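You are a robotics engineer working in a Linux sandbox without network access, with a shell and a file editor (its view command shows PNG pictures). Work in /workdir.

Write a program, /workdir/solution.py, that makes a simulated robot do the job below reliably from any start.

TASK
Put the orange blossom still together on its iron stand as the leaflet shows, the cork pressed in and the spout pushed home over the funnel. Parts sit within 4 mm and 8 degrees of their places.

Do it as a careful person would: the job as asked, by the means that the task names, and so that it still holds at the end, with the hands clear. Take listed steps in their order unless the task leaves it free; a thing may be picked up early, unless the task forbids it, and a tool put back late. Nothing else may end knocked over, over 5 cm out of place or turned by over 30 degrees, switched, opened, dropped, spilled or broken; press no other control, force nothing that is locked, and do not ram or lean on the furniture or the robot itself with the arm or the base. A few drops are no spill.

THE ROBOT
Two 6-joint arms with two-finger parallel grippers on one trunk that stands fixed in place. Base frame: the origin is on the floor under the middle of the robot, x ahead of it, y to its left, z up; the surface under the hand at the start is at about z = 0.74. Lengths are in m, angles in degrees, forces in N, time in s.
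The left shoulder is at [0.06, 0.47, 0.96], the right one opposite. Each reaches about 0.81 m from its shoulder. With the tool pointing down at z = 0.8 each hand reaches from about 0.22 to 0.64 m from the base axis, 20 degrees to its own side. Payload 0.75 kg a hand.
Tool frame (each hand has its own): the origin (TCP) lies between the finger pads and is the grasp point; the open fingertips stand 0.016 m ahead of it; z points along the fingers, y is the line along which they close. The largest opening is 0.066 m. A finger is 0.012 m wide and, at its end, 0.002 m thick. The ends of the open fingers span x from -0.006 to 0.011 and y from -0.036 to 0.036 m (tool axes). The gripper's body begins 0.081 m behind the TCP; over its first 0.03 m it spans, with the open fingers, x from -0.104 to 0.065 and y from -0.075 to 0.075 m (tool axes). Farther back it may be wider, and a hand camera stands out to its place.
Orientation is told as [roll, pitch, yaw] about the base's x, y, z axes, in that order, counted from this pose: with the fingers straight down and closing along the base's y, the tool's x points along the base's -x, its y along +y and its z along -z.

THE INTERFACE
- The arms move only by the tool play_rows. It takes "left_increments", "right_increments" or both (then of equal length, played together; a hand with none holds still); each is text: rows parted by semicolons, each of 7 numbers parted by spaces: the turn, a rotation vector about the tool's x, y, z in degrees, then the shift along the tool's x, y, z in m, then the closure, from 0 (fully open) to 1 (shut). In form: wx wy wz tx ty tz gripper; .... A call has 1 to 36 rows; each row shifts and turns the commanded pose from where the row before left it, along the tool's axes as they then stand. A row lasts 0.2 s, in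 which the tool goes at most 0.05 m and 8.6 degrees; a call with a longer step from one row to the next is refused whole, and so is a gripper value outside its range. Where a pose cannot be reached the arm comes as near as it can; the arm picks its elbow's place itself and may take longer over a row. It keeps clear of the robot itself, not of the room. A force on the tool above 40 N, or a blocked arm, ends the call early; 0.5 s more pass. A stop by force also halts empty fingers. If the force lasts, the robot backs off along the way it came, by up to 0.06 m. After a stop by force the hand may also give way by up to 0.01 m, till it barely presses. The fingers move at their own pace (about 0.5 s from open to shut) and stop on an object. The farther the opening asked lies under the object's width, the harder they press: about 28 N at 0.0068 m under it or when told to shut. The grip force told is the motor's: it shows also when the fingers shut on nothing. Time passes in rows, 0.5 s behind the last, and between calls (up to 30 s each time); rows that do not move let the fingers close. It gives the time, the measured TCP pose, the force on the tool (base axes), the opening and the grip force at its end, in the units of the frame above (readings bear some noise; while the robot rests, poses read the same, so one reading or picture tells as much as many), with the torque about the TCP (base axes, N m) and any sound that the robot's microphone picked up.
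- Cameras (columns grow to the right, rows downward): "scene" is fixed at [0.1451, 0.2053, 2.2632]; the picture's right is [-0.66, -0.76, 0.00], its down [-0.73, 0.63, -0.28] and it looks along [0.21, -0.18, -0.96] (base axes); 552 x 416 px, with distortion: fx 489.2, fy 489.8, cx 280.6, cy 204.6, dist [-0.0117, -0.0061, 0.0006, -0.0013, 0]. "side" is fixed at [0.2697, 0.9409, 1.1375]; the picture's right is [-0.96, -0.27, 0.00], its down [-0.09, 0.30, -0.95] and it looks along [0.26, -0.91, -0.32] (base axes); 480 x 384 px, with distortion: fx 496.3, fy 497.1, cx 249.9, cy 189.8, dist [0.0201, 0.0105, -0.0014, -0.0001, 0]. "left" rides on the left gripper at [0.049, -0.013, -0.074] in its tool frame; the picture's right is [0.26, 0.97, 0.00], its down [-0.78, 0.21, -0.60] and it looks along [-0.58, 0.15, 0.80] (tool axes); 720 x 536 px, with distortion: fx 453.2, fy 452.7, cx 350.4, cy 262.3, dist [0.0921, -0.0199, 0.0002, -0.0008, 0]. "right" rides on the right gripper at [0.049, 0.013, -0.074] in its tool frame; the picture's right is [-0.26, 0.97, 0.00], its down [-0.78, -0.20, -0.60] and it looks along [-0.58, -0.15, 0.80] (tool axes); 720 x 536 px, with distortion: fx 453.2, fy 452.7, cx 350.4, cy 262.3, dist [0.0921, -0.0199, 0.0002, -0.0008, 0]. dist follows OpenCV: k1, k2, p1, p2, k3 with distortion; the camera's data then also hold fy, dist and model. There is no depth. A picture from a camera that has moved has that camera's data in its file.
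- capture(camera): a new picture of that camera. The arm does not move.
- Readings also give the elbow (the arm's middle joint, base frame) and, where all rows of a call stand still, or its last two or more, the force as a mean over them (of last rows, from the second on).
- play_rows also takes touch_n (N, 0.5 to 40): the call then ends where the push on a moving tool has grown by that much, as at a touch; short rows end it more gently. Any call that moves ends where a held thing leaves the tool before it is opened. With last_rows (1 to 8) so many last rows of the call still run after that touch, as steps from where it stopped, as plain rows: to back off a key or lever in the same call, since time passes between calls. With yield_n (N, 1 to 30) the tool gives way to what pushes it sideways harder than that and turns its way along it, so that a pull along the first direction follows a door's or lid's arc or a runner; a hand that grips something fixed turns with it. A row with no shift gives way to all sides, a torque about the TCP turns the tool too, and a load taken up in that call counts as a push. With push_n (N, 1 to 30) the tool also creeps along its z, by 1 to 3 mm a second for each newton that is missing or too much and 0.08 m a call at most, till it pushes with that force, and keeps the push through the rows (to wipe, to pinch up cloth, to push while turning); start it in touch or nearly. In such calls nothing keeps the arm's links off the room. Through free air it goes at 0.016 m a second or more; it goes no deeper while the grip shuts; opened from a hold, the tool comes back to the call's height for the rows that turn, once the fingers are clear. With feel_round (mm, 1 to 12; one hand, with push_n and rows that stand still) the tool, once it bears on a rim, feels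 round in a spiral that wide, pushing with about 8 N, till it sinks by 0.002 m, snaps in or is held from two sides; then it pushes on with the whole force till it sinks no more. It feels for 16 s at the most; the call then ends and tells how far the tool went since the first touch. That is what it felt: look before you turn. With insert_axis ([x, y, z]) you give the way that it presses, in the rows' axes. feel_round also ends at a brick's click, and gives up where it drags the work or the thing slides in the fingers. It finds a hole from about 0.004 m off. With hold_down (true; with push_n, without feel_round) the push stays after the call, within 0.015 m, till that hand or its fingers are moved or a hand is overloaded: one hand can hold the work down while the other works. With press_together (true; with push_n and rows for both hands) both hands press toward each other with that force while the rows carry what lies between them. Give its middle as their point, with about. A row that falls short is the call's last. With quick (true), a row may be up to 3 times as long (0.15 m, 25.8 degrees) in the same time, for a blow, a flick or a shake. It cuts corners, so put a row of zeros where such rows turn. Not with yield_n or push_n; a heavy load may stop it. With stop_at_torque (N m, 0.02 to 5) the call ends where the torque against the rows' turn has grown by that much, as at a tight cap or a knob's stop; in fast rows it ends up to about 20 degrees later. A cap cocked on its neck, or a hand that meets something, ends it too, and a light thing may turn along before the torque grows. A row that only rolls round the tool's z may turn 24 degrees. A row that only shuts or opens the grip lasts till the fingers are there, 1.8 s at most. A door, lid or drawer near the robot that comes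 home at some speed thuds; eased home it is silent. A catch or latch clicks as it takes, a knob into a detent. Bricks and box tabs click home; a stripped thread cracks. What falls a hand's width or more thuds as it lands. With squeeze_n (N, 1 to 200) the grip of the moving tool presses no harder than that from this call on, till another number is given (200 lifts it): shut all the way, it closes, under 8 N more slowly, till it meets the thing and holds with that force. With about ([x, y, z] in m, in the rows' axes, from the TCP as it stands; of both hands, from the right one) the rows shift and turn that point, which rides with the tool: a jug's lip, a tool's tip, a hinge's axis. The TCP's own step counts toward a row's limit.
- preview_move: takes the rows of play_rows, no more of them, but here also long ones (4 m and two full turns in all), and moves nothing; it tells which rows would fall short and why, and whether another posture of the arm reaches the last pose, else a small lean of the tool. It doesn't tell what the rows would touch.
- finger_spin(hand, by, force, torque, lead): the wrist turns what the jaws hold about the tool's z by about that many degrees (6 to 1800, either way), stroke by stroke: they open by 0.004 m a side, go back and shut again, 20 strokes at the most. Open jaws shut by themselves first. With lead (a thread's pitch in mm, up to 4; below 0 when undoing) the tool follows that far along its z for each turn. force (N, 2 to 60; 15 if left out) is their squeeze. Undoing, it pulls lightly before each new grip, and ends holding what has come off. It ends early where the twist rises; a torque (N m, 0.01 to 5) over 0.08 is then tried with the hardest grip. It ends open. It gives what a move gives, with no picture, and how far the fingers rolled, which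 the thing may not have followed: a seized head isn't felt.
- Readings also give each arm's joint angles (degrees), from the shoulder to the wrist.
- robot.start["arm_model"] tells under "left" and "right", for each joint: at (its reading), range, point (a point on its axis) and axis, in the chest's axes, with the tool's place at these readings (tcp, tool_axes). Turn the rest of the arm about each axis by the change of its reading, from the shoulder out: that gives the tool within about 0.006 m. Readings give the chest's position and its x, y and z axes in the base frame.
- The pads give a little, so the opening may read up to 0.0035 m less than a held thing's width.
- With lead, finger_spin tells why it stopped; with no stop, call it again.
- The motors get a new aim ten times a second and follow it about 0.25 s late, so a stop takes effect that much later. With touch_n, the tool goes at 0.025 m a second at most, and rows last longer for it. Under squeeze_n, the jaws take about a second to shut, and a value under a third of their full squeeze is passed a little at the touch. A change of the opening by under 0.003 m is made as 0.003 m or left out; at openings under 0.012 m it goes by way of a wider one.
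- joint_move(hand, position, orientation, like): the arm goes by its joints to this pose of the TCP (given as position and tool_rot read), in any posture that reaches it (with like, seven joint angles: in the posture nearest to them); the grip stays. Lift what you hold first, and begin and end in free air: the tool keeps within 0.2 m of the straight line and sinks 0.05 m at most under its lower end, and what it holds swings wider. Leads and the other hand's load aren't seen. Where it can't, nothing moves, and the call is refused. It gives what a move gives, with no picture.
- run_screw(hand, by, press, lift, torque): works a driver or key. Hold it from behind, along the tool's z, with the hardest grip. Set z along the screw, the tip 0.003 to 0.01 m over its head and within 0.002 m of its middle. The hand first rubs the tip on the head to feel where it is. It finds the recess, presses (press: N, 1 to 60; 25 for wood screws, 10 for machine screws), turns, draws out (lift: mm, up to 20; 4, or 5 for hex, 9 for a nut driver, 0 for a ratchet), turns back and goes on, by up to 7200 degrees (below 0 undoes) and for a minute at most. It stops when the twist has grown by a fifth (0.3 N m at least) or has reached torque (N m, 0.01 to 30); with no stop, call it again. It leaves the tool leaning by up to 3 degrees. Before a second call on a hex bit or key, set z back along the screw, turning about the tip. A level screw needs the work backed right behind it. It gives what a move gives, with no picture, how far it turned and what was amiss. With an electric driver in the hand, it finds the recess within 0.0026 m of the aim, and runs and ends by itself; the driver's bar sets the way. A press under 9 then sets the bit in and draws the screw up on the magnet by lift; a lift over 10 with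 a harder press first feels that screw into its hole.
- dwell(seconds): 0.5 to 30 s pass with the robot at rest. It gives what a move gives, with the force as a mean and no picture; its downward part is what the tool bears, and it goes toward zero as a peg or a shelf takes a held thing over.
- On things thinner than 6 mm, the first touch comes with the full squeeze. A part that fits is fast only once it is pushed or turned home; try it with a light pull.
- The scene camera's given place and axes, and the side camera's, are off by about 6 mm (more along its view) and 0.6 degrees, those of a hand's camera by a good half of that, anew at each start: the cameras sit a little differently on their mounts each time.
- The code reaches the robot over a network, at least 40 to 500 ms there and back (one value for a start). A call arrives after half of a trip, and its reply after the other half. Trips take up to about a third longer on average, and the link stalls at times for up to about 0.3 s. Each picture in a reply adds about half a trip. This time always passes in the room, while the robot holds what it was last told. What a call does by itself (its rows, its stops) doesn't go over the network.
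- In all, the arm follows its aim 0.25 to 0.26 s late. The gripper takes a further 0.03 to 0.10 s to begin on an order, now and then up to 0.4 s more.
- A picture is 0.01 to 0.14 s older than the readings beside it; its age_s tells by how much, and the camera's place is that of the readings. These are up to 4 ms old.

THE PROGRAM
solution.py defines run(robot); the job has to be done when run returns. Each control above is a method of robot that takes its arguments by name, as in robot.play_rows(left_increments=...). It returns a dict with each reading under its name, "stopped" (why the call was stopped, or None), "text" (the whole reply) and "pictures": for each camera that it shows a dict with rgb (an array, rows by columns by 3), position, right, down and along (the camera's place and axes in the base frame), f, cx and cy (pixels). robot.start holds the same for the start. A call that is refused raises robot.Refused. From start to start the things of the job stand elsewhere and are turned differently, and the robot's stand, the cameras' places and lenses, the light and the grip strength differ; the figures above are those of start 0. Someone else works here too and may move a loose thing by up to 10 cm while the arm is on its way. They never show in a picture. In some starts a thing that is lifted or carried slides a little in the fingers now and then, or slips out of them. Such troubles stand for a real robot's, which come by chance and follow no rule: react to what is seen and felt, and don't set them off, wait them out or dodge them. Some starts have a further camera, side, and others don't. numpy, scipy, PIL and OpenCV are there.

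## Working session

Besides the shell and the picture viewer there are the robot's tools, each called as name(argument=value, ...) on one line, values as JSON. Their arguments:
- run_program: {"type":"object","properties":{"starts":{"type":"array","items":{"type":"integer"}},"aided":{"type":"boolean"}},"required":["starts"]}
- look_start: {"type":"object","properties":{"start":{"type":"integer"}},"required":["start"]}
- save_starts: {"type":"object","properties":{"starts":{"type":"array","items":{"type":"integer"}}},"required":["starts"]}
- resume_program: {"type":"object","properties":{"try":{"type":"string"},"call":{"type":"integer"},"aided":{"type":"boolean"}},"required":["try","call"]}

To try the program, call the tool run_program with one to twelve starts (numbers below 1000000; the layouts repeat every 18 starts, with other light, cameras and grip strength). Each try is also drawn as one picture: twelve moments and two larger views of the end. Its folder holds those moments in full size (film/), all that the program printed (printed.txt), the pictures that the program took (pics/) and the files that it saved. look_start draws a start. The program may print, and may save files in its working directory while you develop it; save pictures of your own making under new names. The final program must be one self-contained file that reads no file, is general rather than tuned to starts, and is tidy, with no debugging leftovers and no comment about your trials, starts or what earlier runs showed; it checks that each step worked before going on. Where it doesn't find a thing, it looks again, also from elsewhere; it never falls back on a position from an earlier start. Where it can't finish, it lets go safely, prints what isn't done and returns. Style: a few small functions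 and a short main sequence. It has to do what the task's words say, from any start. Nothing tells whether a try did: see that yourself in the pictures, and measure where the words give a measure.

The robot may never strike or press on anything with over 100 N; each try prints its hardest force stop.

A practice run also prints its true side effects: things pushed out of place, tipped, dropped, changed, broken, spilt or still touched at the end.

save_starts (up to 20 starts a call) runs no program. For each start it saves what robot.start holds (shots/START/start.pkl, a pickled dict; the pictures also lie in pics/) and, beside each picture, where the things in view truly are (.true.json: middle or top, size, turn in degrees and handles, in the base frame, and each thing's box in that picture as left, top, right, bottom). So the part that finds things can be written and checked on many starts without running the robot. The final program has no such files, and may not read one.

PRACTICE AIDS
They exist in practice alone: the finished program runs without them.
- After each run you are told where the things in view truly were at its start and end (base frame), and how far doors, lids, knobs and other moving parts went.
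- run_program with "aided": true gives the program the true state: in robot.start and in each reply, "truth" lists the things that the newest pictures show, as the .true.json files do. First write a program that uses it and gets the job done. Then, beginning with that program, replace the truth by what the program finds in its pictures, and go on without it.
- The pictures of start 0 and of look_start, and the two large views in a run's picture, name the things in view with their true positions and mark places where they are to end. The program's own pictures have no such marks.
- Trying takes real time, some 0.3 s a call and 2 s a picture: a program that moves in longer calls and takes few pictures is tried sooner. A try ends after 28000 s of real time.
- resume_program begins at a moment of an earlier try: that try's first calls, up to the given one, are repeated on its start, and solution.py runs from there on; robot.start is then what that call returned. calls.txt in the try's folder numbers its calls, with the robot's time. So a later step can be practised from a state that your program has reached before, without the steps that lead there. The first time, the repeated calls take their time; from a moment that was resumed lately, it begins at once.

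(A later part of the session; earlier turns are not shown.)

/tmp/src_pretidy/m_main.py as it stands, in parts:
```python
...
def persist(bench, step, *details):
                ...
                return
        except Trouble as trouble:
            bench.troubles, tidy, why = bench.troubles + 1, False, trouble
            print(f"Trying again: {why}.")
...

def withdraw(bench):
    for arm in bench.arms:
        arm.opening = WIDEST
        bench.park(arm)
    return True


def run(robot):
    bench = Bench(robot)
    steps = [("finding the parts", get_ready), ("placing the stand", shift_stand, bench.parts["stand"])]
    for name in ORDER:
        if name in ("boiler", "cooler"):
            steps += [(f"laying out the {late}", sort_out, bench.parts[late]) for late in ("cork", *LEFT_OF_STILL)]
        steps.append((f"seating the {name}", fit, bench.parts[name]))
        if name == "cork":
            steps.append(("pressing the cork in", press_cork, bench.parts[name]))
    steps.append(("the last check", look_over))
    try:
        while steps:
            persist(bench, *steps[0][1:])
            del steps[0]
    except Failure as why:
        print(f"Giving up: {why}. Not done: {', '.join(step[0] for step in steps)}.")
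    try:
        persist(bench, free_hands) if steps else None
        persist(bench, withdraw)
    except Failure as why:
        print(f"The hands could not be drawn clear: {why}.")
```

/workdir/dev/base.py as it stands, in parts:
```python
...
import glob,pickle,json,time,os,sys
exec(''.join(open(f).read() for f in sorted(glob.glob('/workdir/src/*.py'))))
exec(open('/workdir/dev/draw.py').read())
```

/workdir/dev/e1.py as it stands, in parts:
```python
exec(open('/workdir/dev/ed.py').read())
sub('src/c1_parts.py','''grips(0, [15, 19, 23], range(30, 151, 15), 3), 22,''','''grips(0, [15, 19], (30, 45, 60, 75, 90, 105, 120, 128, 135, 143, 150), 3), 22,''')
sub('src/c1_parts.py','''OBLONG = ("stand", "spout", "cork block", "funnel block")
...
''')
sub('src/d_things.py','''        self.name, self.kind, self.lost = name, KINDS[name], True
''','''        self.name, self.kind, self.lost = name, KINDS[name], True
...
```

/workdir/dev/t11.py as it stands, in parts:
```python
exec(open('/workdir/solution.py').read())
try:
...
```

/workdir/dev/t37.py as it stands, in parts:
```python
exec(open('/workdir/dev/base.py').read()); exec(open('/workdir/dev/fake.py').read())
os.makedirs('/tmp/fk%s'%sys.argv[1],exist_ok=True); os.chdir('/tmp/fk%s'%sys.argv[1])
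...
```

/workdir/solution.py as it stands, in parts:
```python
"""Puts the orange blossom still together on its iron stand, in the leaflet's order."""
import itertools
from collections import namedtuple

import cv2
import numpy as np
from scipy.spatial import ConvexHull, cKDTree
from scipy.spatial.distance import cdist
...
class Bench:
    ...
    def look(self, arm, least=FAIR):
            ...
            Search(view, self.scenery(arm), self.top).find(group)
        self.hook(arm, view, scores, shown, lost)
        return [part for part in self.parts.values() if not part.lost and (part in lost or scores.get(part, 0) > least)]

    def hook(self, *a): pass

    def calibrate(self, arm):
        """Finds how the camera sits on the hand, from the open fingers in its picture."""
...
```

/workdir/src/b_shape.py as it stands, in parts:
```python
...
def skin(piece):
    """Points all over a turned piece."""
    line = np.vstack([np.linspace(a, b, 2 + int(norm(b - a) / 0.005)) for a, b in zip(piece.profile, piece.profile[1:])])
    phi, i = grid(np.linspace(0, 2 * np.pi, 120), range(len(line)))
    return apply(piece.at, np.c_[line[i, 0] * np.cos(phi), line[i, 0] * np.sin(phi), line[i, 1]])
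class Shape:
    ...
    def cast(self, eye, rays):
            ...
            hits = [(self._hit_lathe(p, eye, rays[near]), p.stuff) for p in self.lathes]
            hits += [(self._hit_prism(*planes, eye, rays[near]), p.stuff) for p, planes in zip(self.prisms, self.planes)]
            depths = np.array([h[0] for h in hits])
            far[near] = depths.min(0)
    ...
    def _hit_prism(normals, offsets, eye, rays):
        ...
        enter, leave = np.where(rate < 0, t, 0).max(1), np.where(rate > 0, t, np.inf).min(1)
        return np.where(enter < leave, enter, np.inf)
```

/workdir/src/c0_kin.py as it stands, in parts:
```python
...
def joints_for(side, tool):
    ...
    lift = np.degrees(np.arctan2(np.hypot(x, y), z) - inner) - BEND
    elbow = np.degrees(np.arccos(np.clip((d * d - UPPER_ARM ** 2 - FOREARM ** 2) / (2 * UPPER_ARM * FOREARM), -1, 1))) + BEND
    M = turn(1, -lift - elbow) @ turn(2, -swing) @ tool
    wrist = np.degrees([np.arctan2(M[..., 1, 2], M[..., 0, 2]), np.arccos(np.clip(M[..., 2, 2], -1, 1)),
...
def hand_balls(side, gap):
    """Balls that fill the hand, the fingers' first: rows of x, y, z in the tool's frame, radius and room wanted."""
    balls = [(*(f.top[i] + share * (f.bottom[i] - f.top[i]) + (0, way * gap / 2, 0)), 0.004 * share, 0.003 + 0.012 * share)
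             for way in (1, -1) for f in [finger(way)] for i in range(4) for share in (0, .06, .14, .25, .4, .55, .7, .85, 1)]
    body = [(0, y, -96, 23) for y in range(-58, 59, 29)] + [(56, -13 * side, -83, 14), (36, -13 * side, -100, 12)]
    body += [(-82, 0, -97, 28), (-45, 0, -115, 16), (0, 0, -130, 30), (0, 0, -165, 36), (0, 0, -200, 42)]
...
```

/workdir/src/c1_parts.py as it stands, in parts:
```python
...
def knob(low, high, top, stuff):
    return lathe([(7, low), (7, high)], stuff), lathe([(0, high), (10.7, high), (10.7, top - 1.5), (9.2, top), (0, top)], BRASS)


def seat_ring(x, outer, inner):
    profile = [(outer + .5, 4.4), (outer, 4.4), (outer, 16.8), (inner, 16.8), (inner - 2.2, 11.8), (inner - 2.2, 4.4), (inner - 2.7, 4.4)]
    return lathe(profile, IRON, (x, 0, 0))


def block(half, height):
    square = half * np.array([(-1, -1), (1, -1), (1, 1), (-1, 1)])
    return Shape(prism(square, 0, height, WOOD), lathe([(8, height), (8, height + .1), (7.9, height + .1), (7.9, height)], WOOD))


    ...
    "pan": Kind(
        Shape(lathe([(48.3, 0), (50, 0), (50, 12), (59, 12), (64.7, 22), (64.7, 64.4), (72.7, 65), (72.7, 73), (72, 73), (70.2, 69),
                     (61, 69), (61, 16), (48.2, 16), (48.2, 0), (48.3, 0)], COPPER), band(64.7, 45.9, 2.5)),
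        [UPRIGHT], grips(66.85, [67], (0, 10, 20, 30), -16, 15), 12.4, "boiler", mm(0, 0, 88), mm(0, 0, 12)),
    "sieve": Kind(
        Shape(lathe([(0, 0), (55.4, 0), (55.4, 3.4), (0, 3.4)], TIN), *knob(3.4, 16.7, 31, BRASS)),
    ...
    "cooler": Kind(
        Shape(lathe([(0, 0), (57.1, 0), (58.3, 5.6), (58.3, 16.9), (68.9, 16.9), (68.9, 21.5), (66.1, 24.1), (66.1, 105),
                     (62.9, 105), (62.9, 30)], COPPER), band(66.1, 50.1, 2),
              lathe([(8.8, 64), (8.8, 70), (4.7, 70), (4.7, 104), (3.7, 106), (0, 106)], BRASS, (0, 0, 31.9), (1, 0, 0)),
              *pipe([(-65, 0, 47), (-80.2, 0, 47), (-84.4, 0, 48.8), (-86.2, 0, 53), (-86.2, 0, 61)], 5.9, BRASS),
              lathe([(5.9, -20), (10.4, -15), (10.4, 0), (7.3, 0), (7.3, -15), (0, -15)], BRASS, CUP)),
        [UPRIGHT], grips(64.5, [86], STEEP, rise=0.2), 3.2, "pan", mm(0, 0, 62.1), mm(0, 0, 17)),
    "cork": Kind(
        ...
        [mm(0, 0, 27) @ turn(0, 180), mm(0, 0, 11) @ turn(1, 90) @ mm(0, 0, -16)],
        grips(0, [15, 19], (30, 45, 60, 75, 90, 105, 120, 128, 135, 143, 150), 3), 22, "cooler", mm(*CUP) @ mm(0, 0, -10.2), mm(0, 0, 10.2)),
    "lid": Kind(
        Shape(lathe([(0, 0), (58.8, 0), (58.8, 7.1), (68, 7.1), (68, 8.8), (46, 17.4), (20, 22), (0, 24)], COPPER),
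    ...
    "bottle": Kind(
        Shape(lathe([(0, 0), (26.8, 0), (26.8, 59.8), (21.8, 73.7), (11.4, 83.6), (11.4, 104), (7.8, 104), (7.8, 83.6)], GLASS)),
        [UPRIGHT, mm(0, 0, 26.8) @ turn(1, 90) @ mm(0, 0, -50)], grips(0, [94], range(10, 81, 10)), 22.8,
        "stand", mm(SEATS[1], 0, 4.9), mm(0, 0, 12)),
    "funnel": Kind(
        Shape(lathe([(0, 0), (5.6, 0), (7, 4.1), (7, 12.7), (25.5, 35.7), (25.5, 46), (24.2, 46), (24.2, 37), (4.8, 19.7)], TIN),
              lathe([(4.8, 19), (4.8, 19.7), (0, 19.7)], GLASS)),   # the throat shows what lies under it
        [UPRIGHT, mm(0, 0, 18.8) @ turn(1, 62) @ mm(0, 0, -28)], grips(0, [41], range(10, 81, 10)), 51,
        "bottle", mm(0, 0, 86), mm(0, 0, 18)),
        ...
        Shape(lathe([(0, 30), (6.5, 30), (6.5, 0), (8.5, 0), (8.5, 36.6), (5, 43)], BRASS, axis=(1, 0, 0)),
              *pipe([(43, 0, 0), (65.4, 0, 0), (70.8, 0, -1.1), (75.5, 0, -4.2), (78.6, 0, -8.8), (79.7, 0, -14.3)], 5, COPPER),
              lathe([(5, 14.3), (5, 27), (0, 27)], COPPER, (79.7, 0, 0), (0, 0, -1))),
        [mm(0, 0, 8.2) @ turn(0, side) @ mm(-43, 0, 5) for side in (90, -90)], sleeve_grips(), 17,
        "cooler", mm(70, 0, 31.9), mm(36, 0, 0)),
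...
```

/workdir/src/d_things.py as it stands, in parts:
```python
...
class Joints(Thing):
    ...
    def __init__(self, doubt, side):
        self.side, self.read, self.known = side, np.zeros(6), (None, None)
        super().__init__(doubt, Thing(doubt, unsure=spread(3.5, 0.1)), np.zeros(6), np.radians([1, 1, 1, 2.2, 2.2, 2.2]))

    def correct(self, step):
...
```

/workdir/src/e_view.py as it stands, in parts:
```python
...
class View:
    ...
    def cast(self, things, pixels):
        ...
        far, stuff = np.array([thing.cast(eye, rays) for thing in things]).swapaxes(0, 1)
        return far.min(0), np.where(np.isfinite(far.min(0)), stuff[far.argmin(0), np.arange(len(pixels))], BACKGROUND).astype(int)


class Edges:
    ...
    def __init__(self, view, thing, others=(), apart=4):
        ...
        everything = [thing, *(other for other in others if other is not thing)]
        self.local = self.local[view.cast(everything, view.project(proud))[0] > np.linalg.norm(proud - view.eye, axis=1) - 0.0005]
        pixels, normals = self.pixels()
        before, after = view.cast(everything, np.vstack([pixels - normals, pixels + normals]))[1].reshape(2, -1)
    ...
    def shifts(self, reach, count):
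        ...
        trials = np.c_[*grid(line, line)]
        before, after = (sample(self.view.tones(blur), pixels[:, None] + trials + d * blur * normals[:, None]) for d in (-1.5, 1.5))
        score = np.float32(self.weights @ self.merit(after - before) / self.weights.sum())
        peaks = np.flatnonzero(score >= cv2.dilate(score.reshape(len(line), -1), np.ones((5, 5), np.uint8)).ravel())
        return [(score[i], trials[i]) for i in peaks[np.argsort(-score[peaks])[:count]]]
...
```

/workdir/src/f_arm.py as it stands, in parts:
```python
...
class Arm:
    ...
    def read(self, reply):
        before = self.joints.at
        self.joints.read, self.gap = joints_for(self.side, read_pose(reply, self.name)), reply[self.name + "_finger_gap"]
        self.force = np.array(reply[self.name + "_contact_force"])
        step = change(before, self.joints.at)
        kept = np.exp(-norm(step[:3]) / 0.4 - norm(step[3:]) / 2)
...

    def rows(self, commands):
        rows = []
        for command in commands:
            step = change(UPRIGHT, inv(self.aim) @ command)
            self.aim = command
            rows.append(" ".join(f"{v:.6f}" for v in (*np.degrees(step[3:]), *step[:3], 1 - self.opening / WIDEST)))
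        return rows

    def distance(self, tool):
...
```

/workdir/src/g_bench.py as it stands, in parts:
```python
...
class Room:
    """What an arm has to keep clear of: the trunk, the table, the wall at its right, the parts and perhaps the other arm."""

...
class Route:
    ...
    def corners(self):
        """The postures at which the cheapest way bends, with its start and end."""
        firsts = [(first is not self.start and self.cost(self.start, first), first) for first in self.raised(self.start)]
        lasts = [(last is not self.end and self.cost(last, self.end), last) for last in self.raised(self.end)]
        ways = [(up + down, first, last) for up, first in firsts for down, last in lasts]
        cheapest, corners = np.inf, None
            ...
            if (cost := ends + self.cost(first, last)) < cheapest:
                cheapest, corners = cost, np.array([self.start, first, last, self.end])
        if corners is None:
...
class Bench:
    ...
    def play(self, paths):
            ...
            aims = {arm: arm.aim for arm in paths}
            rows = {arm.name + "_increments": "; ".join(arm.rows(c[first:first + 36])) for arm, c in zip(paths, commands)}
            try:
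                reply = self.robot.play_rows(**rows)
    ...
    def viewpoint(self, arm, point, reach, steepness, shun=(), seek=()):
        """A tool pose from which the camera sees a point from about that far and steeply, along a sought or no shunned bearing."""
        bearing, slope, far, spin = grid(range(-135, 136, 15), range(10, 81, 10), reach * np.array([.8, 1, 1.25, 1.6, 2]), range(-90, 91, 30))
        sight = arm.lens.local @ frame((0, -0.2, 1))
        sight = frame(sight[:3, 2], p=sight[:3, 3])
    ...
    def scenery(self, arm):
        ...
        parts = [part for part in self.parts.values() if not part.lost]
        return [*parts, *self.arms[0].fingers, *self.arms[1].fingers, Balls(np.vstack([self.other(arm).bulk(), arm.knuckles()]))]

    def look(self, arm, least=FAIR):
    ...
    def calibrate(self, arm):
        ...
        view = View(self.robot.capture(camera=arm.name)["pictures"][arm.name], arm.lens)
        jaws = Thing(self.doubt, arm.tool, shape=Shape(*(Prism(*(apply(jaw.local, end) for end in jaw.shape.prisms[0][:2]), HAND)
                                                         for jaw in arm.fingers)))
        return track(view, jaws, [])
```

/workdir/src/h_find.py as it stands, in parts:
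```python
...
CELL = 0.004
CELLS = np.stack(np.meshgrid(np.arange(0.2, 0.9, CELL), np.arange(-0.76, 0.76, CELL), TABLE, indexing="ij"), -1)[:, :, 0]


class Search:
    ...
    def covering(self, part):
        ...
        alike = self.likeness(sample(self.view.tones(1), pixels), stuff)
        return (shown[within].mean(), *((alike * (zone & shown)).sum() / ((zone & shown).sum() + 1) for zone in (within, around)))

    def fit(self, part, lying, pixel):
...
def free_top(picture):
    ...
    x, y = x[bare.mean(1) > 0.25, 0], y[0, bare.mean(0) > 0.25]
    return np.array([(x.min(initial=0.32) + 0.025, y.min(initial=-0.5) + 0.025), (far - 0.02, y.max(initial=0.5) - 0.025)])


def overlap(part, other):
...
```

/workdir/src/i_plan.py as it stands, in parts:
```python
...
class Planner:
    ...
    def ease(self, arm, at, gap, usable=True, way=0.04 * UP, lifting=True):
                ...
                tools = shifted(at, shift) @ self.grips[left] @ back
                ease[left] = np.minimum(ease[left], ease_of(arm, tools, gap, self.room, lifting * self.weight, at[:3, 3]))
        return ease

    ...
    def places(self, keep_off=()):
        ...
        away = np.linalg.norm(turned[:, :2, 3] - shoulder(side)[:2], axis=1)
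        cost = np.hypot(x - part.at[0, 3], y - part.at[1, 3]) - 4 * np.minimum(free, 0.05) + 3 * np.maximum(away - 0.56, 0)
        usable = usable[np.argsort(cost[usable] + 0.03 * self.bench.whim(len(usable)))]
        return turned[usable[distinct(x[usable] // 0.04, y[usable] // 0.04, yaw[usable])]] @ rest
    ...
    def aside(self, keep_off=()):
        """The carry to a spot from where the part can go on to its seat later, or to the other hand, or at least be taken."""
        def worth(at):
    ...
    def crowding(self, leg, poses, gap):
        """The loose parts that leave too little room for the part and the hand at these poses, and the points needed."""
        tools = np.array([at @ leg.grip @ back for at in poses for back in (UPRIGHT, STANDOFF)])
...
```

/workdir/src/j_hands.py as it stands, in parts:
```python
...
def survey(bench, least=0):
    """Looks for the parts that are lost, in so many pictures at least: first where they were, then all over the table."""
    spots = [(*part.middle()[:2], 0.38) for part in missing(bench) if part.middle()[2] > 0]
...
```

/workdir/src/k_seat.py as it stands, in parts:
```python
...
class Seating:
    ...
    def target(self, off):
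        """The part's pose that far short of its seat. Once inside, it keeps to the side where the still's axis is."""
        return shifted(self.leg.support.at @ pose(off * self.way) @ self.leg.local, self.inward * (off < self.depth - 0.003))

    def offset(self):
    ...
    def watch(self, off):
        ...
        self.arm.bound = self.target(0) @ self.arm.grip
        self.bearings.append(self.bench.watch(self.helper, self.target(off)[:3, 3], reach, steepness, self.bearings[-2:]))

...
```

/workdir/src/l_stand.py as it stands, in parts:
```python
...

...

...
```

```bash
cd /workdir && cat > /tmp/tidy1.py <<'E'
import sys; sys.path.insert(0,'/workdir/dev')
from ed import sub
sub('b_shape','''    line = np.vstack([np.linspace(a, b, 2 + int(norm(b - a) / 0.005)) for a, b in zip(piece.profile, piece.profile[1:])])
''','''    spans = zip(piece.profile, piece.profile[1:])
    line = np.vstack([np.linspace(a, b, 2 + int(norm(b - a) / 0.005)) for a, b in spans])
''')
sub('b_shape','''            hits += [(self._hit_prism(*planes, eye, rays[near]), p.stuff) for p, planes in zip(self.prisms, self.planes)]
''','''            hits += [(self._hit_prism(*sides, eye, rays[near]), p.stuff) for p, sides in zip(self.prisms, self.planes)]
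''')
sub('b_shape','''np.where(enter < leave, enter, np.inf)

''','''np.where(enter < leave, enter, np.inf)
''')
sub('c0_kin','''    elbow = np.degrees(np.arccos(np.clip((d * d - UPPER_ARM ** 2 - FOREARM ** 2) / (2 * UPPER_ARM * FOREARM), -1, 1))) + BEND
''','''    outer = np.arccos(np.clip((d * d - UPPER_ARM ** 2 - FOREARM ** 2) / (2 * UPPER_ARM * FOREARM), -1, 1))
    elbow = np.degrees(outer) + BEND
''')
sub('c0_kin','''    balls = [(*(f.top[i] + share * (f.bottom[i] - f.top[i]) + (0, way * gap / 2, 0)), 0.004 * share, 0.003 + 0.012 * share)
             for way in (1, -1) for f in [finger(way)] for i in range(4) for share in (0, .06, .14, .25, .4, .55, .7, .85, 1)]
''','''    balls = [(*(tip + share * (root - tip) + (0, way * gap / 2, 0)), 0.004 * share, 0.003 + 0.012 * share)
             for way in (1, -1) for root, tip in zip(*finger(way)[:2])
             for share in (0, .06, .14, .25, .4, .55, .7, .85, 1)]
''')
sub('c1_parts','''    return lathe([(7, low), (7, high)], stuff), lathe([(0, high), (10.7, high), (10.7, top - 1.5), (9.2, top), (0, top)], BRASS)
''','''    head = [(0, high), (10.7, high), (10.7, top - 1.5), (9.2, top), (0, top)]
    return lathe([(7, low), (7, high)], stuff), lathe(head, BRASS)
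''')
sub('c1_parts','''    profile = [(outer + .5, 4.4), (outer, 4.4), (outer, 16.8), (inner, 16.8), (inner - 2.2, 11.8), (inner - 2.2, 4.4), (inner - 2.7, 4.4)]
''','''    profile = [(outer + .5, 4.4), (outer, 4.4), (outer, 16.8), (inner, 16.8), (inner - 2.2, 11.8), (inner - 2.2, 4.4),
               (inner - 2.7, 4.4)]
''')
sub('c1_parts','''    return Shape(prism(square, 0, height, WOOD), lathe([(8, height), (8, height + .1), (7.9, height + .1), (7.9, height)], WOOD))
''','''    hole = [(8, height), (8, height + .1), (7.9, height + .1), (7.9, height)]
    return Shape(prism(square, 0, height, WOOD), lathe(hole, WOOD))
''')
sub('c1_parts','''        Shape(lathe([(48.3, 0), (50, 0), (50, 12), (59, 12), (64.7, 22), (64.7, 64.4), (72.7, 65), (72.7, 73), (72, 73), (70.2, 69),
                     (61, 69), (61, 16), (48.2, 16), (48.2, 0), (48.3, 0)], COPPER), band(64.7, 45.9, 2.5)),
''','''        Shape(lathe([(48.3, 0), (50, 0), (50, 12), (59, 12), (64.7, 22), (64.7, 64.4), (72.7, 65), (72.7, 73),
                     (72, 73), (70.2, 69), (61, 69), (61, 16), (48.2, 16), (48.2, 0), (48.3, 0)], COPPER),
              band(64.7, 45.9, 2.5)),
''')
sub('c1_parts','''        Shape(lathe([(0, 0), (57.1, 0), (58.3, 5.6), (58.3, 16.9), (68.9, 16.9), (68.9, 21.5), (66.1, 24.1), (66.1, 105),
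                     (62.9, 105), (62.9, 30)], COPPER), band(66.1, 50.1, 2),
              lathe([(8.8, 64), (8.8, 70), (4.7, 70), (4.7, 104), (3.7, 106), (0, 106)], BRASS, (0, 0, 31.9), (1, 0, 0)),
''','''        Shape(lathe([(0, 0), (57.1, 0), (58.3, 5.6), (58.3, 16.9), (68.9, 16.9), (68.9, 21.5), (66.1, 24.1),
                     (66.1, 105), (62.9, 105), (62.9, 30)], COPPER),
              band(66.1, 50.1, 2),
              lathe([(8.8, 64), (8.8, 70), (4.7, 70), (4.7, 104), (3.7, 106), (0, 106)], BRASS,
                    at=(0, 0, 31.9), axis=(1, 0, 0)),
''')
sub('c1_parts','''143, 150), 3), 22, "cooler", mm(*CUP)''','''143, 150), 3), 22,
        "cooler", mm(*CUP)''')
sub('c1_parts','''        Shape(lathe([(0, 0), (26.8, 0), (26.8, 59.8), (21.8, 73.7), (11.4, 83.6), (11.4, 104), (7.8, 104), (7.8, 83.6)], GLASS)),
''','''        Shape(lathe([(0, 0), (26.8, 0), (26.8, 59.8), (21.8, 73.7), (11.4, 83.6), (11.4, 104), (7.8, 104),
                     (7.8, 83.6)], GLASS)),
''')
sub('c1_parts','''(25.5, 46), (24.2, 46), (24.2, 37), (4.8, 19.7)], TIN),
''','''(25.5, 46), (24.2, 46), (24.2, 37),
                     (4.8, 19.7)], TIN),
''')
sub('c1_parts','''              *pipe([(43, 0, 0), (65.4, 0, 0), (70.8, 0, -1.1), (75.5, 0, -4.2), (78.6, 0, -8.8), (79.7, 0, -14.3)], 5, COPPER),
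''','''              *pipe([(43, 0, 0), (65.4, 0, 0), (70.8, 0, -1.1), (75.5, 0, -4.2), (78.6, 0, -8.8), (79.7, 0, -14.3)],
                    5, COPPER),
''')
sub('d_things','''        super().__init__(doubt, Thing(doubt, unsure=spread(3.5, 0.1)), np.zeros(6), np.radians([1, 1, 1, 2.2, 2.2, 2.2]))
''','''        mount = Thing(doubt, unsure=spread(3.5, 0.1))
        super().__init__(doubt, mount, np.zeros(6), np.radians([1, 1, 1, 2.2, 2.2, 2.2]))
''')
sub('e_view','''        return far.min(0), np.where(np.isfinite(far.min(0)), stuff[far.argmin(0), np.arange(len(pixels))], BACKGROUND).astype(int)
''','''        nearest = stuff[far.argmin(0), np.arange(len(pixels))]
        return far.min(0), np.where(np.isfinite(far.min(0)), nearest, BACKGROUND).astype(int)
''')
sub('e_view','''        self.local = self.local[view.cast(everything, view.project(proud))[0] > np.linalg.norm(proud - view.eye, axis=1) - 0.0005]
''','''        depths = np.linalg.norm(proud - view.eye, axis=1)
        self.local = self.local[view.cast(everything, view.project(proud))[0] > depths - 0.0005]
''')
sub('e_view','''        before, after = (sample(self.view.tones(blur), pixels[:, None] + trials + d * blur * normals[:, None]) for d in (-1.5, 1.5))
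''','''        before, after = (sample(self.view.tones(blur), pixels[:, None] + trials + d * blur * normals[:, None])
                         for d in (-1.5, 1.5))
''')
sub('f_arm','''        self.joints.read, self.gap = joints_for(self.side, read_pose(reply, self.name)), reply[self.name + "_finger_gap"]
        self.force = np.array(reply[self.name + "_contact_force"])
''','''        self.joints.read = joints_for(self.side, read_pose(reply, self.name))
        self.gap, self.force = reply[self.name + "_finger_gap"], np.array(reply[self.name + "_contact_force"])
''')
sub('g_bench','''    """What an arm has to keep clear of: the trunk, the table, the wall at its right, the parts and perhaps the other arm."""''','''    """What an arm has to keep clear of: trunk, table, the wall at its right, the parts and perhaps the other arm."""''')
sub('g_bench','''        firsts = [(first is not self.start and self.cost(self.start, first), first) for first in self.raised(self.start)]
        lasts = [(last is not self.end and self.cost(last, self.end), last) for last in self.raised(self.end)]
''','''        start, end = self.start, self.end
        firsts = [(0 if first is start else self.cost(start, first), first) for first in self.raised(start)]
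        lasts = [(0 if last is end else self.cost(last, end), last) for last in self.raised(end)]
''')
sub('g_bench','np.array([self.start, first, last, self.end])','np.array([start, first, last, end])')
sub('g_bench','''            rows = {arm.name + "_increments": "; ".join(arm.rows(c[first:first + 36])) for arm, c in zip(paths, commands)}
''','''            rows = {arm.name + "_increments": arm.rows(poses[first:first + 36]) for arm, poses in zip(paths, commands)}
''')
sub('f_arm','''    def rows(self, commands):
        rows = []
''','''    def rows(self, commands):
        """The text that commands these poses one after the other."""
        rows = []
''')
sub('f_arm','''1 - self.opening / WIDEST)))
        return rows
''','''1 - self.opening / WIDEST)))
        return "; ".join(rows)
''')
sub('g_bench','''        """A tool pose from which the camera sees a point from about that far and steeply, along a sought or no shunned bearing."""
        bearing, slope, far, spin = grid(range(-135, 136, 15), range(10, 81, 10), reach * np.array([.8, 1, 1.25, 1.6, 2]), range(-90, 91, 30))
''','''        """A tool pose that shows a point from about that far and steeply, along a sought and no shunned bearing."""
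        bearing, slope, far, spin = grid(range(-135, 136, 15), range(10, 81, 10),
                                         reach * np.array([.8, 1, 1.25, 1.6, 2]), range(-90, 91, 30))
''')
sub('g_bench','''        return [*parts, *self.arms[0].fingers, *self.arms[1].fingers, Balls(np.vstack([self.other(arm).bulk(), arm.knuckles()]))]
''','''        bulk = Balls(np.vstack([self.other(arm).bulk(), arm.knuckles()]))
        return [*parts, *self.arms[0].fingers, *self.arms[1].fingers, bulk]
''')
sub('g_bench','''        jaws = Thing(self.doubt, arm.tool, shape=Shape(*(Prism(*(apply(jaw.local, end) for end in jaw.shape.prisms[0][:2]), HAND)
                                                         for jaw in arm.fingers)))
        return track(view, jaws, [])
''','''        jaws = [Prism(*(apply(jaw.local, end) for end in jaw.shape.prisms[0][:2]), HAND) for jaw in arm.fingers]
        track(view, Thing(self.doubt, arm.tool, shape=Shape(*jaws)), [])
''')
sub('h_find','''CELLS = np.stack(np.meshgrid(np.arange(0.2, 0.9, CELL), np.arange(-0.76, 0.76, CELL), TABLE, indexing="ij"), -1)[:, :, 0]
''','''CELLS = np.stack(np.broadcast_arrays(np.arange(0.2, 0.9, CELL)[:, None], np.arange(-0.76, 0.76, CELL), TABLE), -1)
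''')
sub('h_find','''        return (shown[within].mean(), *((alike * (zone & shown)).sum() / ((zone & shown).sum() + 1) for zone in (within, around)))
''','''        coloured, bare = ((alike * zone).sum() / (zone.sum() + 1) for zone in (within & shown, around & shown))
        return shown[within].mean(), coloured, bare
''')
sub('h_find','''    return np.array([(x.min(initial=0.32) + 0.025, y.min(initial=-0.5) + 0.025), (far - 0.02, y.max(initial=0.5) - 0.025)])
''','''    return np.array([(x.min(initial=0.32) + 0.025, y.min(initial=-0.5) + 0.025),
                     (far - 0.02, y.max(initial=0.5) - 0.025)])
''')
sub('i_plan','''                ease[left] = np.minimum(ease[left], ease_of(arm, tools, gap, self.room, lifting * self.weight, at[:3, 3]))
''','''                there = ease_of(arm, tools, gap, self.room, lifting * self.weight, at[:3, 3])
                ease[left] = np.minimum(ease[left], there)
''')
sub('i_plan','''        cost = np.hypot(x - part.at[0, 3], y - part.at[1, 3]) - 4 * np.minimum(free, 0.05) + 3 * np.maximum(away - 0.56, 0)
''','''        moved = np.hypot(x - part.at[0, 3], y - part.at[1, 3])
        cost = moved - 4 * np.minimum(free, 0.05) + 3 * np.maximum(away - 0.56, 0)
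''')
sub('i_plan','''        """The carry to a spot from where the part can go on to its seat later, or to the other hand, or at least be taken."""''','''        """The carry to a spot from where the part can later go to its seat, or at least be taken."""''')
sub('i_plan','''        """The loose parts that leave too little room for the part and the hand at these poses, and the points needed."""''','''        """The loose parts that leave part and hand too little room at these poses, and the points to keep free."""''')
sub('j_hands','''    """Looks for the parts that are lost, in so many pictures at least: first where they were, then all over the table."""''','''    """Looks for lost parts, in so many pictures at least: first where they were, then all over the table."""''')
sub('k_seat','''        return shifted(self.leg.support.at @ pose(off * self.way) @ self.leg.local, self.inward * (off < self.depth - 0.003))
''','''        inside = off < self.depth - 0.003
        return shifted(self.leg.support.at @ pose(off * self.way) @ self.leg.local, self.inward * inside)
''')
sub('k_seat','''        self.bearings.append(self.bench.watch(self.helper, self.target(off)[:3, 3], reach, steepness, self.bearings[-2:]))
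''','''        foot = self.target(off)[:3, 3]
        self.bearings.append(self.bench.watch(self.helper, foot, reach, steepness, self.bearings[-2:]))
''')
sub('l_stand','''        self.radii = np.array([np.percentile(np.linalg.norm((part.skin() - part.middle())[:, :2], axis=1), 98) for part in self.others])
''','''        self.radii = np.array([np.percentile(np.linalg.norm((part.skin() - part.middle())[:, :2], axis=1), 98)
                               for part in self.others])
''')
sub('l_stand','''        big, small = (ways.place + x / 1000 * np.exp(1j * ways.yaw) for x in SEATS)
        crowding = (abs(self.spots - big[..., None]) < 0.15) | (abs(self.spots - small[..., None]) < self.radii + 0.06) & self.late
''','''        big, small = (abs(self.spots - (ways.place + x / 1000 * np.exp(1j * ways.yaw))[..., None]) for x in SEATS)
        crowding = (big < 0.15) | (small < self.radii + 0.06) & self.late
''')
sub('l_stand','''        return apply(np.concatenate([tools, tools[:, [0, -1]] @ STANDOFF], 1), hand[:, :3]), hand[:, 3] + 0.7 * hand[:, 4] + 0.004
''','''        poses = np.concatenate([tools, tools[:, [0, -1]] @ STANDOFF], 1)
        return apply(poses, hand[:, :3]), hand[:, 3] + 0.7 * hand[:, 4] + 0.004
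''')
sub('l_stand','''        direct = BOILER_AT + (pins - SEATS[0] / 1000) * np.exp(1j * STAND_HEADING) - ways.place[i] - pins * np.exp(1j * ways.yaw[i])
        stray = rng.choice((0.012, 0.03, 0.1), len(i))
        return i, arms, grips, pins, direct * (1 - 8 * stray * rng.random(len(i))) + stray * (rng.normal(size=(len(i), 2)) @ (1, 1j))
''','''        goals = BOILER_AT + (pins - SEATS[0] / 1000) * np.exp(1j * STAND_HEADING)
        direct = goals - ways.place[i] - pins * np.exp(1j * ways.yaw[i])
        stray = rng.choice((0.012, 0.03, 0.1), len(i))
        strokes = direct * (1 - 8 * stray * rng.random(len(i))) + stray * (rng.normal(size=(len(i), 2)) @ (1, 1j))
        return i, arms, grips, pins, strokes
''')
sub('l_stand','''        i, arms, grips, strokes, places, yaws, tools = (values[able] for values in (i, arms, grips, strokes, places, yaws, tools))
''','''        i, arms, grips, strokes = (values[able] for values in (i, arms, grips, strokes))
        places, yaws, tools = places[able], yaws[able], tools[able]
''')
sub('l_stand','''            ways = some(ways, np.argsort(ways.cost + 0.6 * np.sqrt(self.misplacement(ways)) + 0.7 * ways.swept @ self.bother))
            ways = self.extend(some(ways, distinct(ways.place.real // 0.015, ways.place.imag // 0.015, ways.yaw // 0.15)[:300]))
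''','''            outlook = ways.cost + 0.6 * np.sqrt(self.misplacement(ways)) + 0.7 * ways.swept @ self.bother
            ways = some(ways, np.argsort(outlook))
            unlike = distinct(ways.place.real // 0.015, ways.place.imag // 0.015, ways.yaw // 0.15)
            ways = self.extend(some(ways, unlike[:300]))
''')
E
python3 /tmp/tidy1.py; awk 'length>120 {print FILENAME":"FNR": "$0}' src/*.py; cat dev/t37.py; grep -n "\.rows(\|mourn\|calibrate" -r src dev/*.py | head -20
```

```text
exec(open('/workdir/dev/base.py').read()); exec(open('/workdir/dev/fake.py').read())
os.makedirs('/tmp/fk%s'%sys.argv[1],exist_ok=True); os.chdir('/tmp/fk%s'%sys.argv[1])
exec(open('/workdir/dev/hook.py').read())
def look(s,arm,least=0):
    for p in s.parts.values(): p.lost=False
    return list(s.parts.values())
Bench.look=look; Arm.holds=lambda s:s.held is not None
_ho=Arm.hold
def hold(s,part,grip): _ho(s,part,inv(part.at)@s.tool.at)
Arm.hold=hold
def learn(s,moved): s.sag=np.zeros(6)
Arm.learn=learn; PLAY[:]=1e-6
_pd=press_down
def press_down(b,arm): _pd(b,arm); b.snapped=True
mark=lambda *a:None
_pr=print
def print(*a):
    _pr(*a)
    if len(Dev.troubles)<4: pickle.dump(snapshot(b),open('/tmp/fs_%d_%d.pkl'%(n,len(Dev.troubles)),'wb'))
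    if len(Dev.troubles)>3: raise SystemError
_tr=Bench.travel
def travel(s,arm,tool):
    pickle.dump((arm.name,tool),open('/tmp/ft_%d_%d.pkl'%(n,len(Dev.troubles)+1),'wb')); t=time.time(); _tr(s,arm,tool); Dev.tt=getattr(Dev,'tt',0)+time.time()-t
Bench.travel=travel
for n in map(int,sys.argv[1:]):
    b=known(n); b.robot=Rec(b.robot); t0=time.time(); Dev.calls=0; Dev.troubles=[]; log('LAYOUT',n)
    try:
        persist(b,shift_stand,b.parts['stand'])
        for name in ORDER:
            for late in('cork','bottle','funnel','spout')*(name in('boiler','cooler')): persist(b,sort_out,b.parts[late])
            persist(b,fit,b.parts[name])
            if name=='cork': persist(b,press_cork,b.parts[name])
        persist(b,look_over); persist(b,withdraw)
    except Exception: _print(traceback.format_exc()[-250:])
    _print(n,'calls',Dev.calls,'rows',b.robot.r.rows,'%.0fs'%(time.time()-t0),'travel %.0fs'%Dev.tt,Dev.troubles[:4],flush=True)
src/m_main.py:11:def mourn(bench, part):
src/m_main.py:42:                mourn(bench, arm.held)
src/m_main.py:73:            bench.calibrate(arm)
src/g_bench.py:113:            rows = {arm.name + "_increments": arm.rows(poses[first:first + 36]) for arm, poses in zip(paths, commands)}
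src/g_bench.py:234:    def calibrate(self, arm):
dev/base0.py:22:        rows=s.rows(p,R,step,ang,g)
dev/calib.py:23:def calibrate(items,keys,sig,widths,only=None,verbose=True):
dev/lib0.py:22:        rows=s.rows(p,R,step,ang,g)
dev/t21.py:12:            if i<2: b.calibrate(a)
dev/t22.py:13:            if i<2: b.calibrate(a)
dev/t7.py:19:calibrate(items,[('finger',k) for k in PAR['finger']],lambda n,k:{'zt':1,'y0':0.3}.get(k,5),(8,8,6,6,5,4,3,3,2,2,1.5,1.5,1,1,1),sil)
dev/t74.py:18:            if i<2: s=b.calibrate(a); print(n,'cal %.2f'%s,end=' '); continue
dev/t8.py:34:calibrate(items,keys,lambda n,k:0.03 if k in FIX[n] else 1.0,eval(sys.argv[1]))
dev/x3.py:10:    for a in b.arms: print(b.calibrate(a))
dev/x4.py:4:        for a in b.arms: b.calibrate(a)
```

```bash
cd /workdir && cat > /tmp/tidy2.py <<'E'
import sys; sys.path.insert(0,'/workdir/dev')
from ed import sub
sub('m_main','def mourn(bench, part):\n    """Allows for a part that has left the fingers: it may lie in or on its seat if it was over that."""','def allow_for_fall(bench, part):\n    """A part that has left the fingers may lie in or on its seat if it was over that, else on the table."""')
sub('m_main','mourn(bench, arm.held)','allow_for_fall(bench, arm.held)')
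sub('m_main','''        except Trouble as trouble:
''','''        except (Trouble, ValueError, cv2.error) as trouble:   # the last two come of a view with nothing to fit
''')
s=open('/workdir/src/m_main.py').read()
i=s.index('def withdraw(bench):')
s=s[:i]+'''def withdraw(bench):
    """Leaves both hands open and away from the still."""
    free_hands(bench)
    for arm in bench.arms:
        arm.opening = WIDEST
        bench.park(arm)
    return True


def job(parts):
    """The steps in the leaflet's order: the name of each, its function, and the part that it deals with."""
    steps = [("finding the parts", get_ready), ("placing the stand", shift_stand, parts["stand"])]
    for name in ORDER:
        if name in ("boiler", "cooler"):
            steps += [(f"laying out the {late}", sort_out, parts[late]) for late in ("cork", *LEFT_OF_STILL)]
        steps.append((f"seating the {name}", fit, parts[name]))
        if name == "cork":
            steps.append(("pressing the cork in", press_cork, parts[name]))
    return [*steps, ("the last check", look_over)]


def run(robot):
    bench = Bench(robot)
    steps = job(bench.parts)
    try:
        while steps:
            persist(bench, *steps[0][1:])
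            del steps[0]
    except Failure as why:
        print(f"Giving up: {why}. Not done: {', '.join(step[0] for step in steps)}.")
    try:
        persist(bench, withdraw)
    except Failure as why:
        print(f"The hands could not be drawn clear: {why}.")
'''
open('/workdir/src/m_main.py','w').write(s)
sub('a_head','''"""Puts the orange blossom still together on its iron stand, in the leaflet's order."""
''','''"""Puts the orange blossom still together on its iron stand, in the leaflet's order.

The parts are found by fitting their shapes to the hands' pictures; one filter keeps all poses, the arms' own
errors included. The stand is slid to where both arms reach it. Then one hand brings each part to its seat while
the other one watches. Every step is checked, and tried again in another way if it went wrong.
"""
''')
E
python3 /tmp/tidy2.py
cat > build.py <<'E'
import sys,glob,base64,zlib,os
src=''.join(open(f).read() for f in sorted(glob.glob('/workdir/src/*.py'))); snaps={}
if not sys.argv[1:]:
    src=src.replace('        self.hook(arm, view, scores, shown, lost)\n','').replace('    def hook(self, *a): pass\n\n','')
    assert 'hook' not in src
for extra in sys.argv[1:]:
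    if extra.endswith('.pkl'):
        call=int(extra[-8:-4]); t=[float(l.split()[1]) for l in open(os.path.dirname(extra)+'/calls.txt') if l.split()[0]==str(call)][0]
        snaps[t]=base64.b64encode(zlib.compress(open(extra,'rb').read())).decode()
    else: src+='\n\n'+open('/workdir/dev/'+extra+'.py').read()
if snaps: src+='\nSNAP=%r\n'%snaps
open('/workdir/solution.py','w').write(src)
E
python3 build.py; cat dev/base.py; cat dev/fake.py; grep -c BUG runs/02[5-8]_*/log.txt | grep -v ':0'; grep -n -B3 -A3 '^# ------' solution.py | grep -c '^[0-9]*-$'
```

```text
import copy
import glob,pickle,json,time,os,sys
exec(''.join(open(f).read() for f in sorted(glob.glob('/workdir/src/*.py'))))
exec(open('/workdir/dev/draw.py').read())
class Fake:
    """kinematic stand-in for the robot"""
    class Refused(Exception): pass
    def __init__(s,n):
        s.start=pickle.load(open(f'/workdir/shots/{n}/start.pkl','rb')); s.T={h:read_pose(s.start,h) for h in('left','right')}; s.g={'left':0,'right':0}; s.calls=0; s.rows=0
        s.truth={TRUE_NAMES[t['name']]:t for f in glob.glob(f'/workdir/shots/{n}/pics/*.true.json') for t in json.load(open(f))['things'] if t['name'] in TRUE_NAMES}
    def play_rows(s,**k):
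        s.calls+=1
        for h in s.T:
            for r in k.get(h+'_increments','').split(';'):
                if r.strip():
                    v=np.array(r.split(),float); assert norm(v[:3])<=8.6 and norm(v[3:6])<=.05 and 0<=v[6]<=1,v
                    s.T[h]=s.T[h]@pose(v[3:6],Rotation.from_rotvec(v[:3],degrees=True).as_matrix()); s.g[h]=v[6]; s.rows+=1
        d={'stopped':None}
        for h,T in s.T.items():
            d[h+'_position']=T[:3,3]; d[h+'_tool_rot']=Rotation.from_matrix(T[:3,:3]@np.diag([-1.,1,-1])).as_euler('xyz',degrees=True); d[h+'_finger_gap']=0.066*(1-s.g[h]); d[h+'_contact_force']=[0,0,0]; d[h+'_gripper_force']=0
        return d
def known(n):
    r=Fake(n); b=Bench(r); b.surveyed=True
    for k,t in r.truth.items(): p=b.parts[k]; p.put(None,true_pose(k,t),spread(1,1)); p.lost=False
    return b
45
```

```bash
cd /workdir && cat > /tmp/eq.py <<'E'
import sys,glob,pickle,hashlib,numpy as np
def load(d):
    g={}; exec(''.join(open(f).read() for f in sorted(glob.glob(d+'/*.py'))),g); return g
A,B=load('/tmp/src_pretidy'),load('/workdir/src')
for k in A['KINDS']:
    a,b=A['KINDS'][k],B['KINDS'][k]
    assert np.array_equal(a.shape.seams,b.shape.seams) and np.array_equal(a.shape.skin,b.shape.skin),k
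    for x,y in zip(a[1:],b[1:]): assert np.array_equal(x,y),k
assert np.array_equal(A['CELLS'],B['CELLS']); assert np.array_equal(A['hand_balls'](1,.03),B['hand_balls'](1,.03))
class R:
    def __init__(s,n): s.start=pickle.load(open(f'/workdir/shots/{n}/start.pkl','rb'))
    def capture(s,camera): return s.start
for n in (0,5):
    out=[]
    for g in (A,B):
        b=g['Bench'](R(n))
        for a in b.arms: b.calibrate(a)
        for a in 2*b.arms: b.look(a)
        out.append((np.array([p.at for p in b.parts.values()]),[k for k,p in b.parts.items() if not p.lost],b.top))
    print(n,abs(out[0][0]-out[1][0]).max(),out[0][1]==out[1][1],out[1][1],np.array_equal(out[0][2],out[1][2]))
E
python3 /tmp/eq.py
cd dev; export OMP_NUM_THREADS=1 OPENBLAS_NUM_THREADS=1; cp /tmp/fk6/log.txt /tmp/old6.txt; cp /tmp/fk11/log.txt /tmp/old11.txt 2>/dev/null; (python3 t37.py 6 & python3 t37.py 11; wait); head -c 300 /tmp/old6.txt; cmp /tmp/old6.txt /tmp/fk6/log.txt; cmp /tmp/old11.txt /tmp/fk11/log.txt; wc -l /tmp/old6.txt /tmp/fk6/log.txt /tmp/old11.txt /tmp/fk11/log.txt
```

```text
0 0.0 True ['sieve', 'ring', 'cooler', 'cork', 'lid', 'bottle', 'funnel', 'spout', 'cork block', 'funnel block'] True
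5 0.0 True ['sieve', 'ring', 'cooler', 'lid', 'bottle'] True
11 calls 309 rows 3134 144s travel 34s []
6 calls 414 rows 3963 317s travel 36s []
  0    0 LAYOUT 6
  0    0 STEP shift_stand stand
  1    0   go l 18 at [  320   470  1100] miss [-0.  0.  0.] 0.0d sag [ 0.  0.  0.  0.  0.  0.] F [ 0  0  0] gap 66.0
  2    0   go r 7 at [420 -74 978] miss [-0. -0. -0.] 0.0d sag [ 0.  0.  0.  0.  0.  0.] F [ 0  0  0] gap 66.0
  2    0 STEP put_asi   887 /tmp/old6.txt
   496 /tmp/fk6/log.txt
   391 /tmp/fk11/log.txt
  1774 totalcmp: EOF on ‘/tmp/fk6/log.txt’ after byte 44840, line 496
cmp: /tmp/old11.txt: No such file or directory
wc: /tmp/old11.txt: No such file or directory
```

```bash
cd /workdir && python3 build.py && python3 -c "import solution" && grep -n "hook\|truth\|open(" solution.py; rm -rf __pycache__; cp solution.py /tmp/sol_b29.py; cp -r src /tmp/src_b29; df -h /workdir | tail -1
```

```text
/dev/vda        252G   15G   67G  19% /
```

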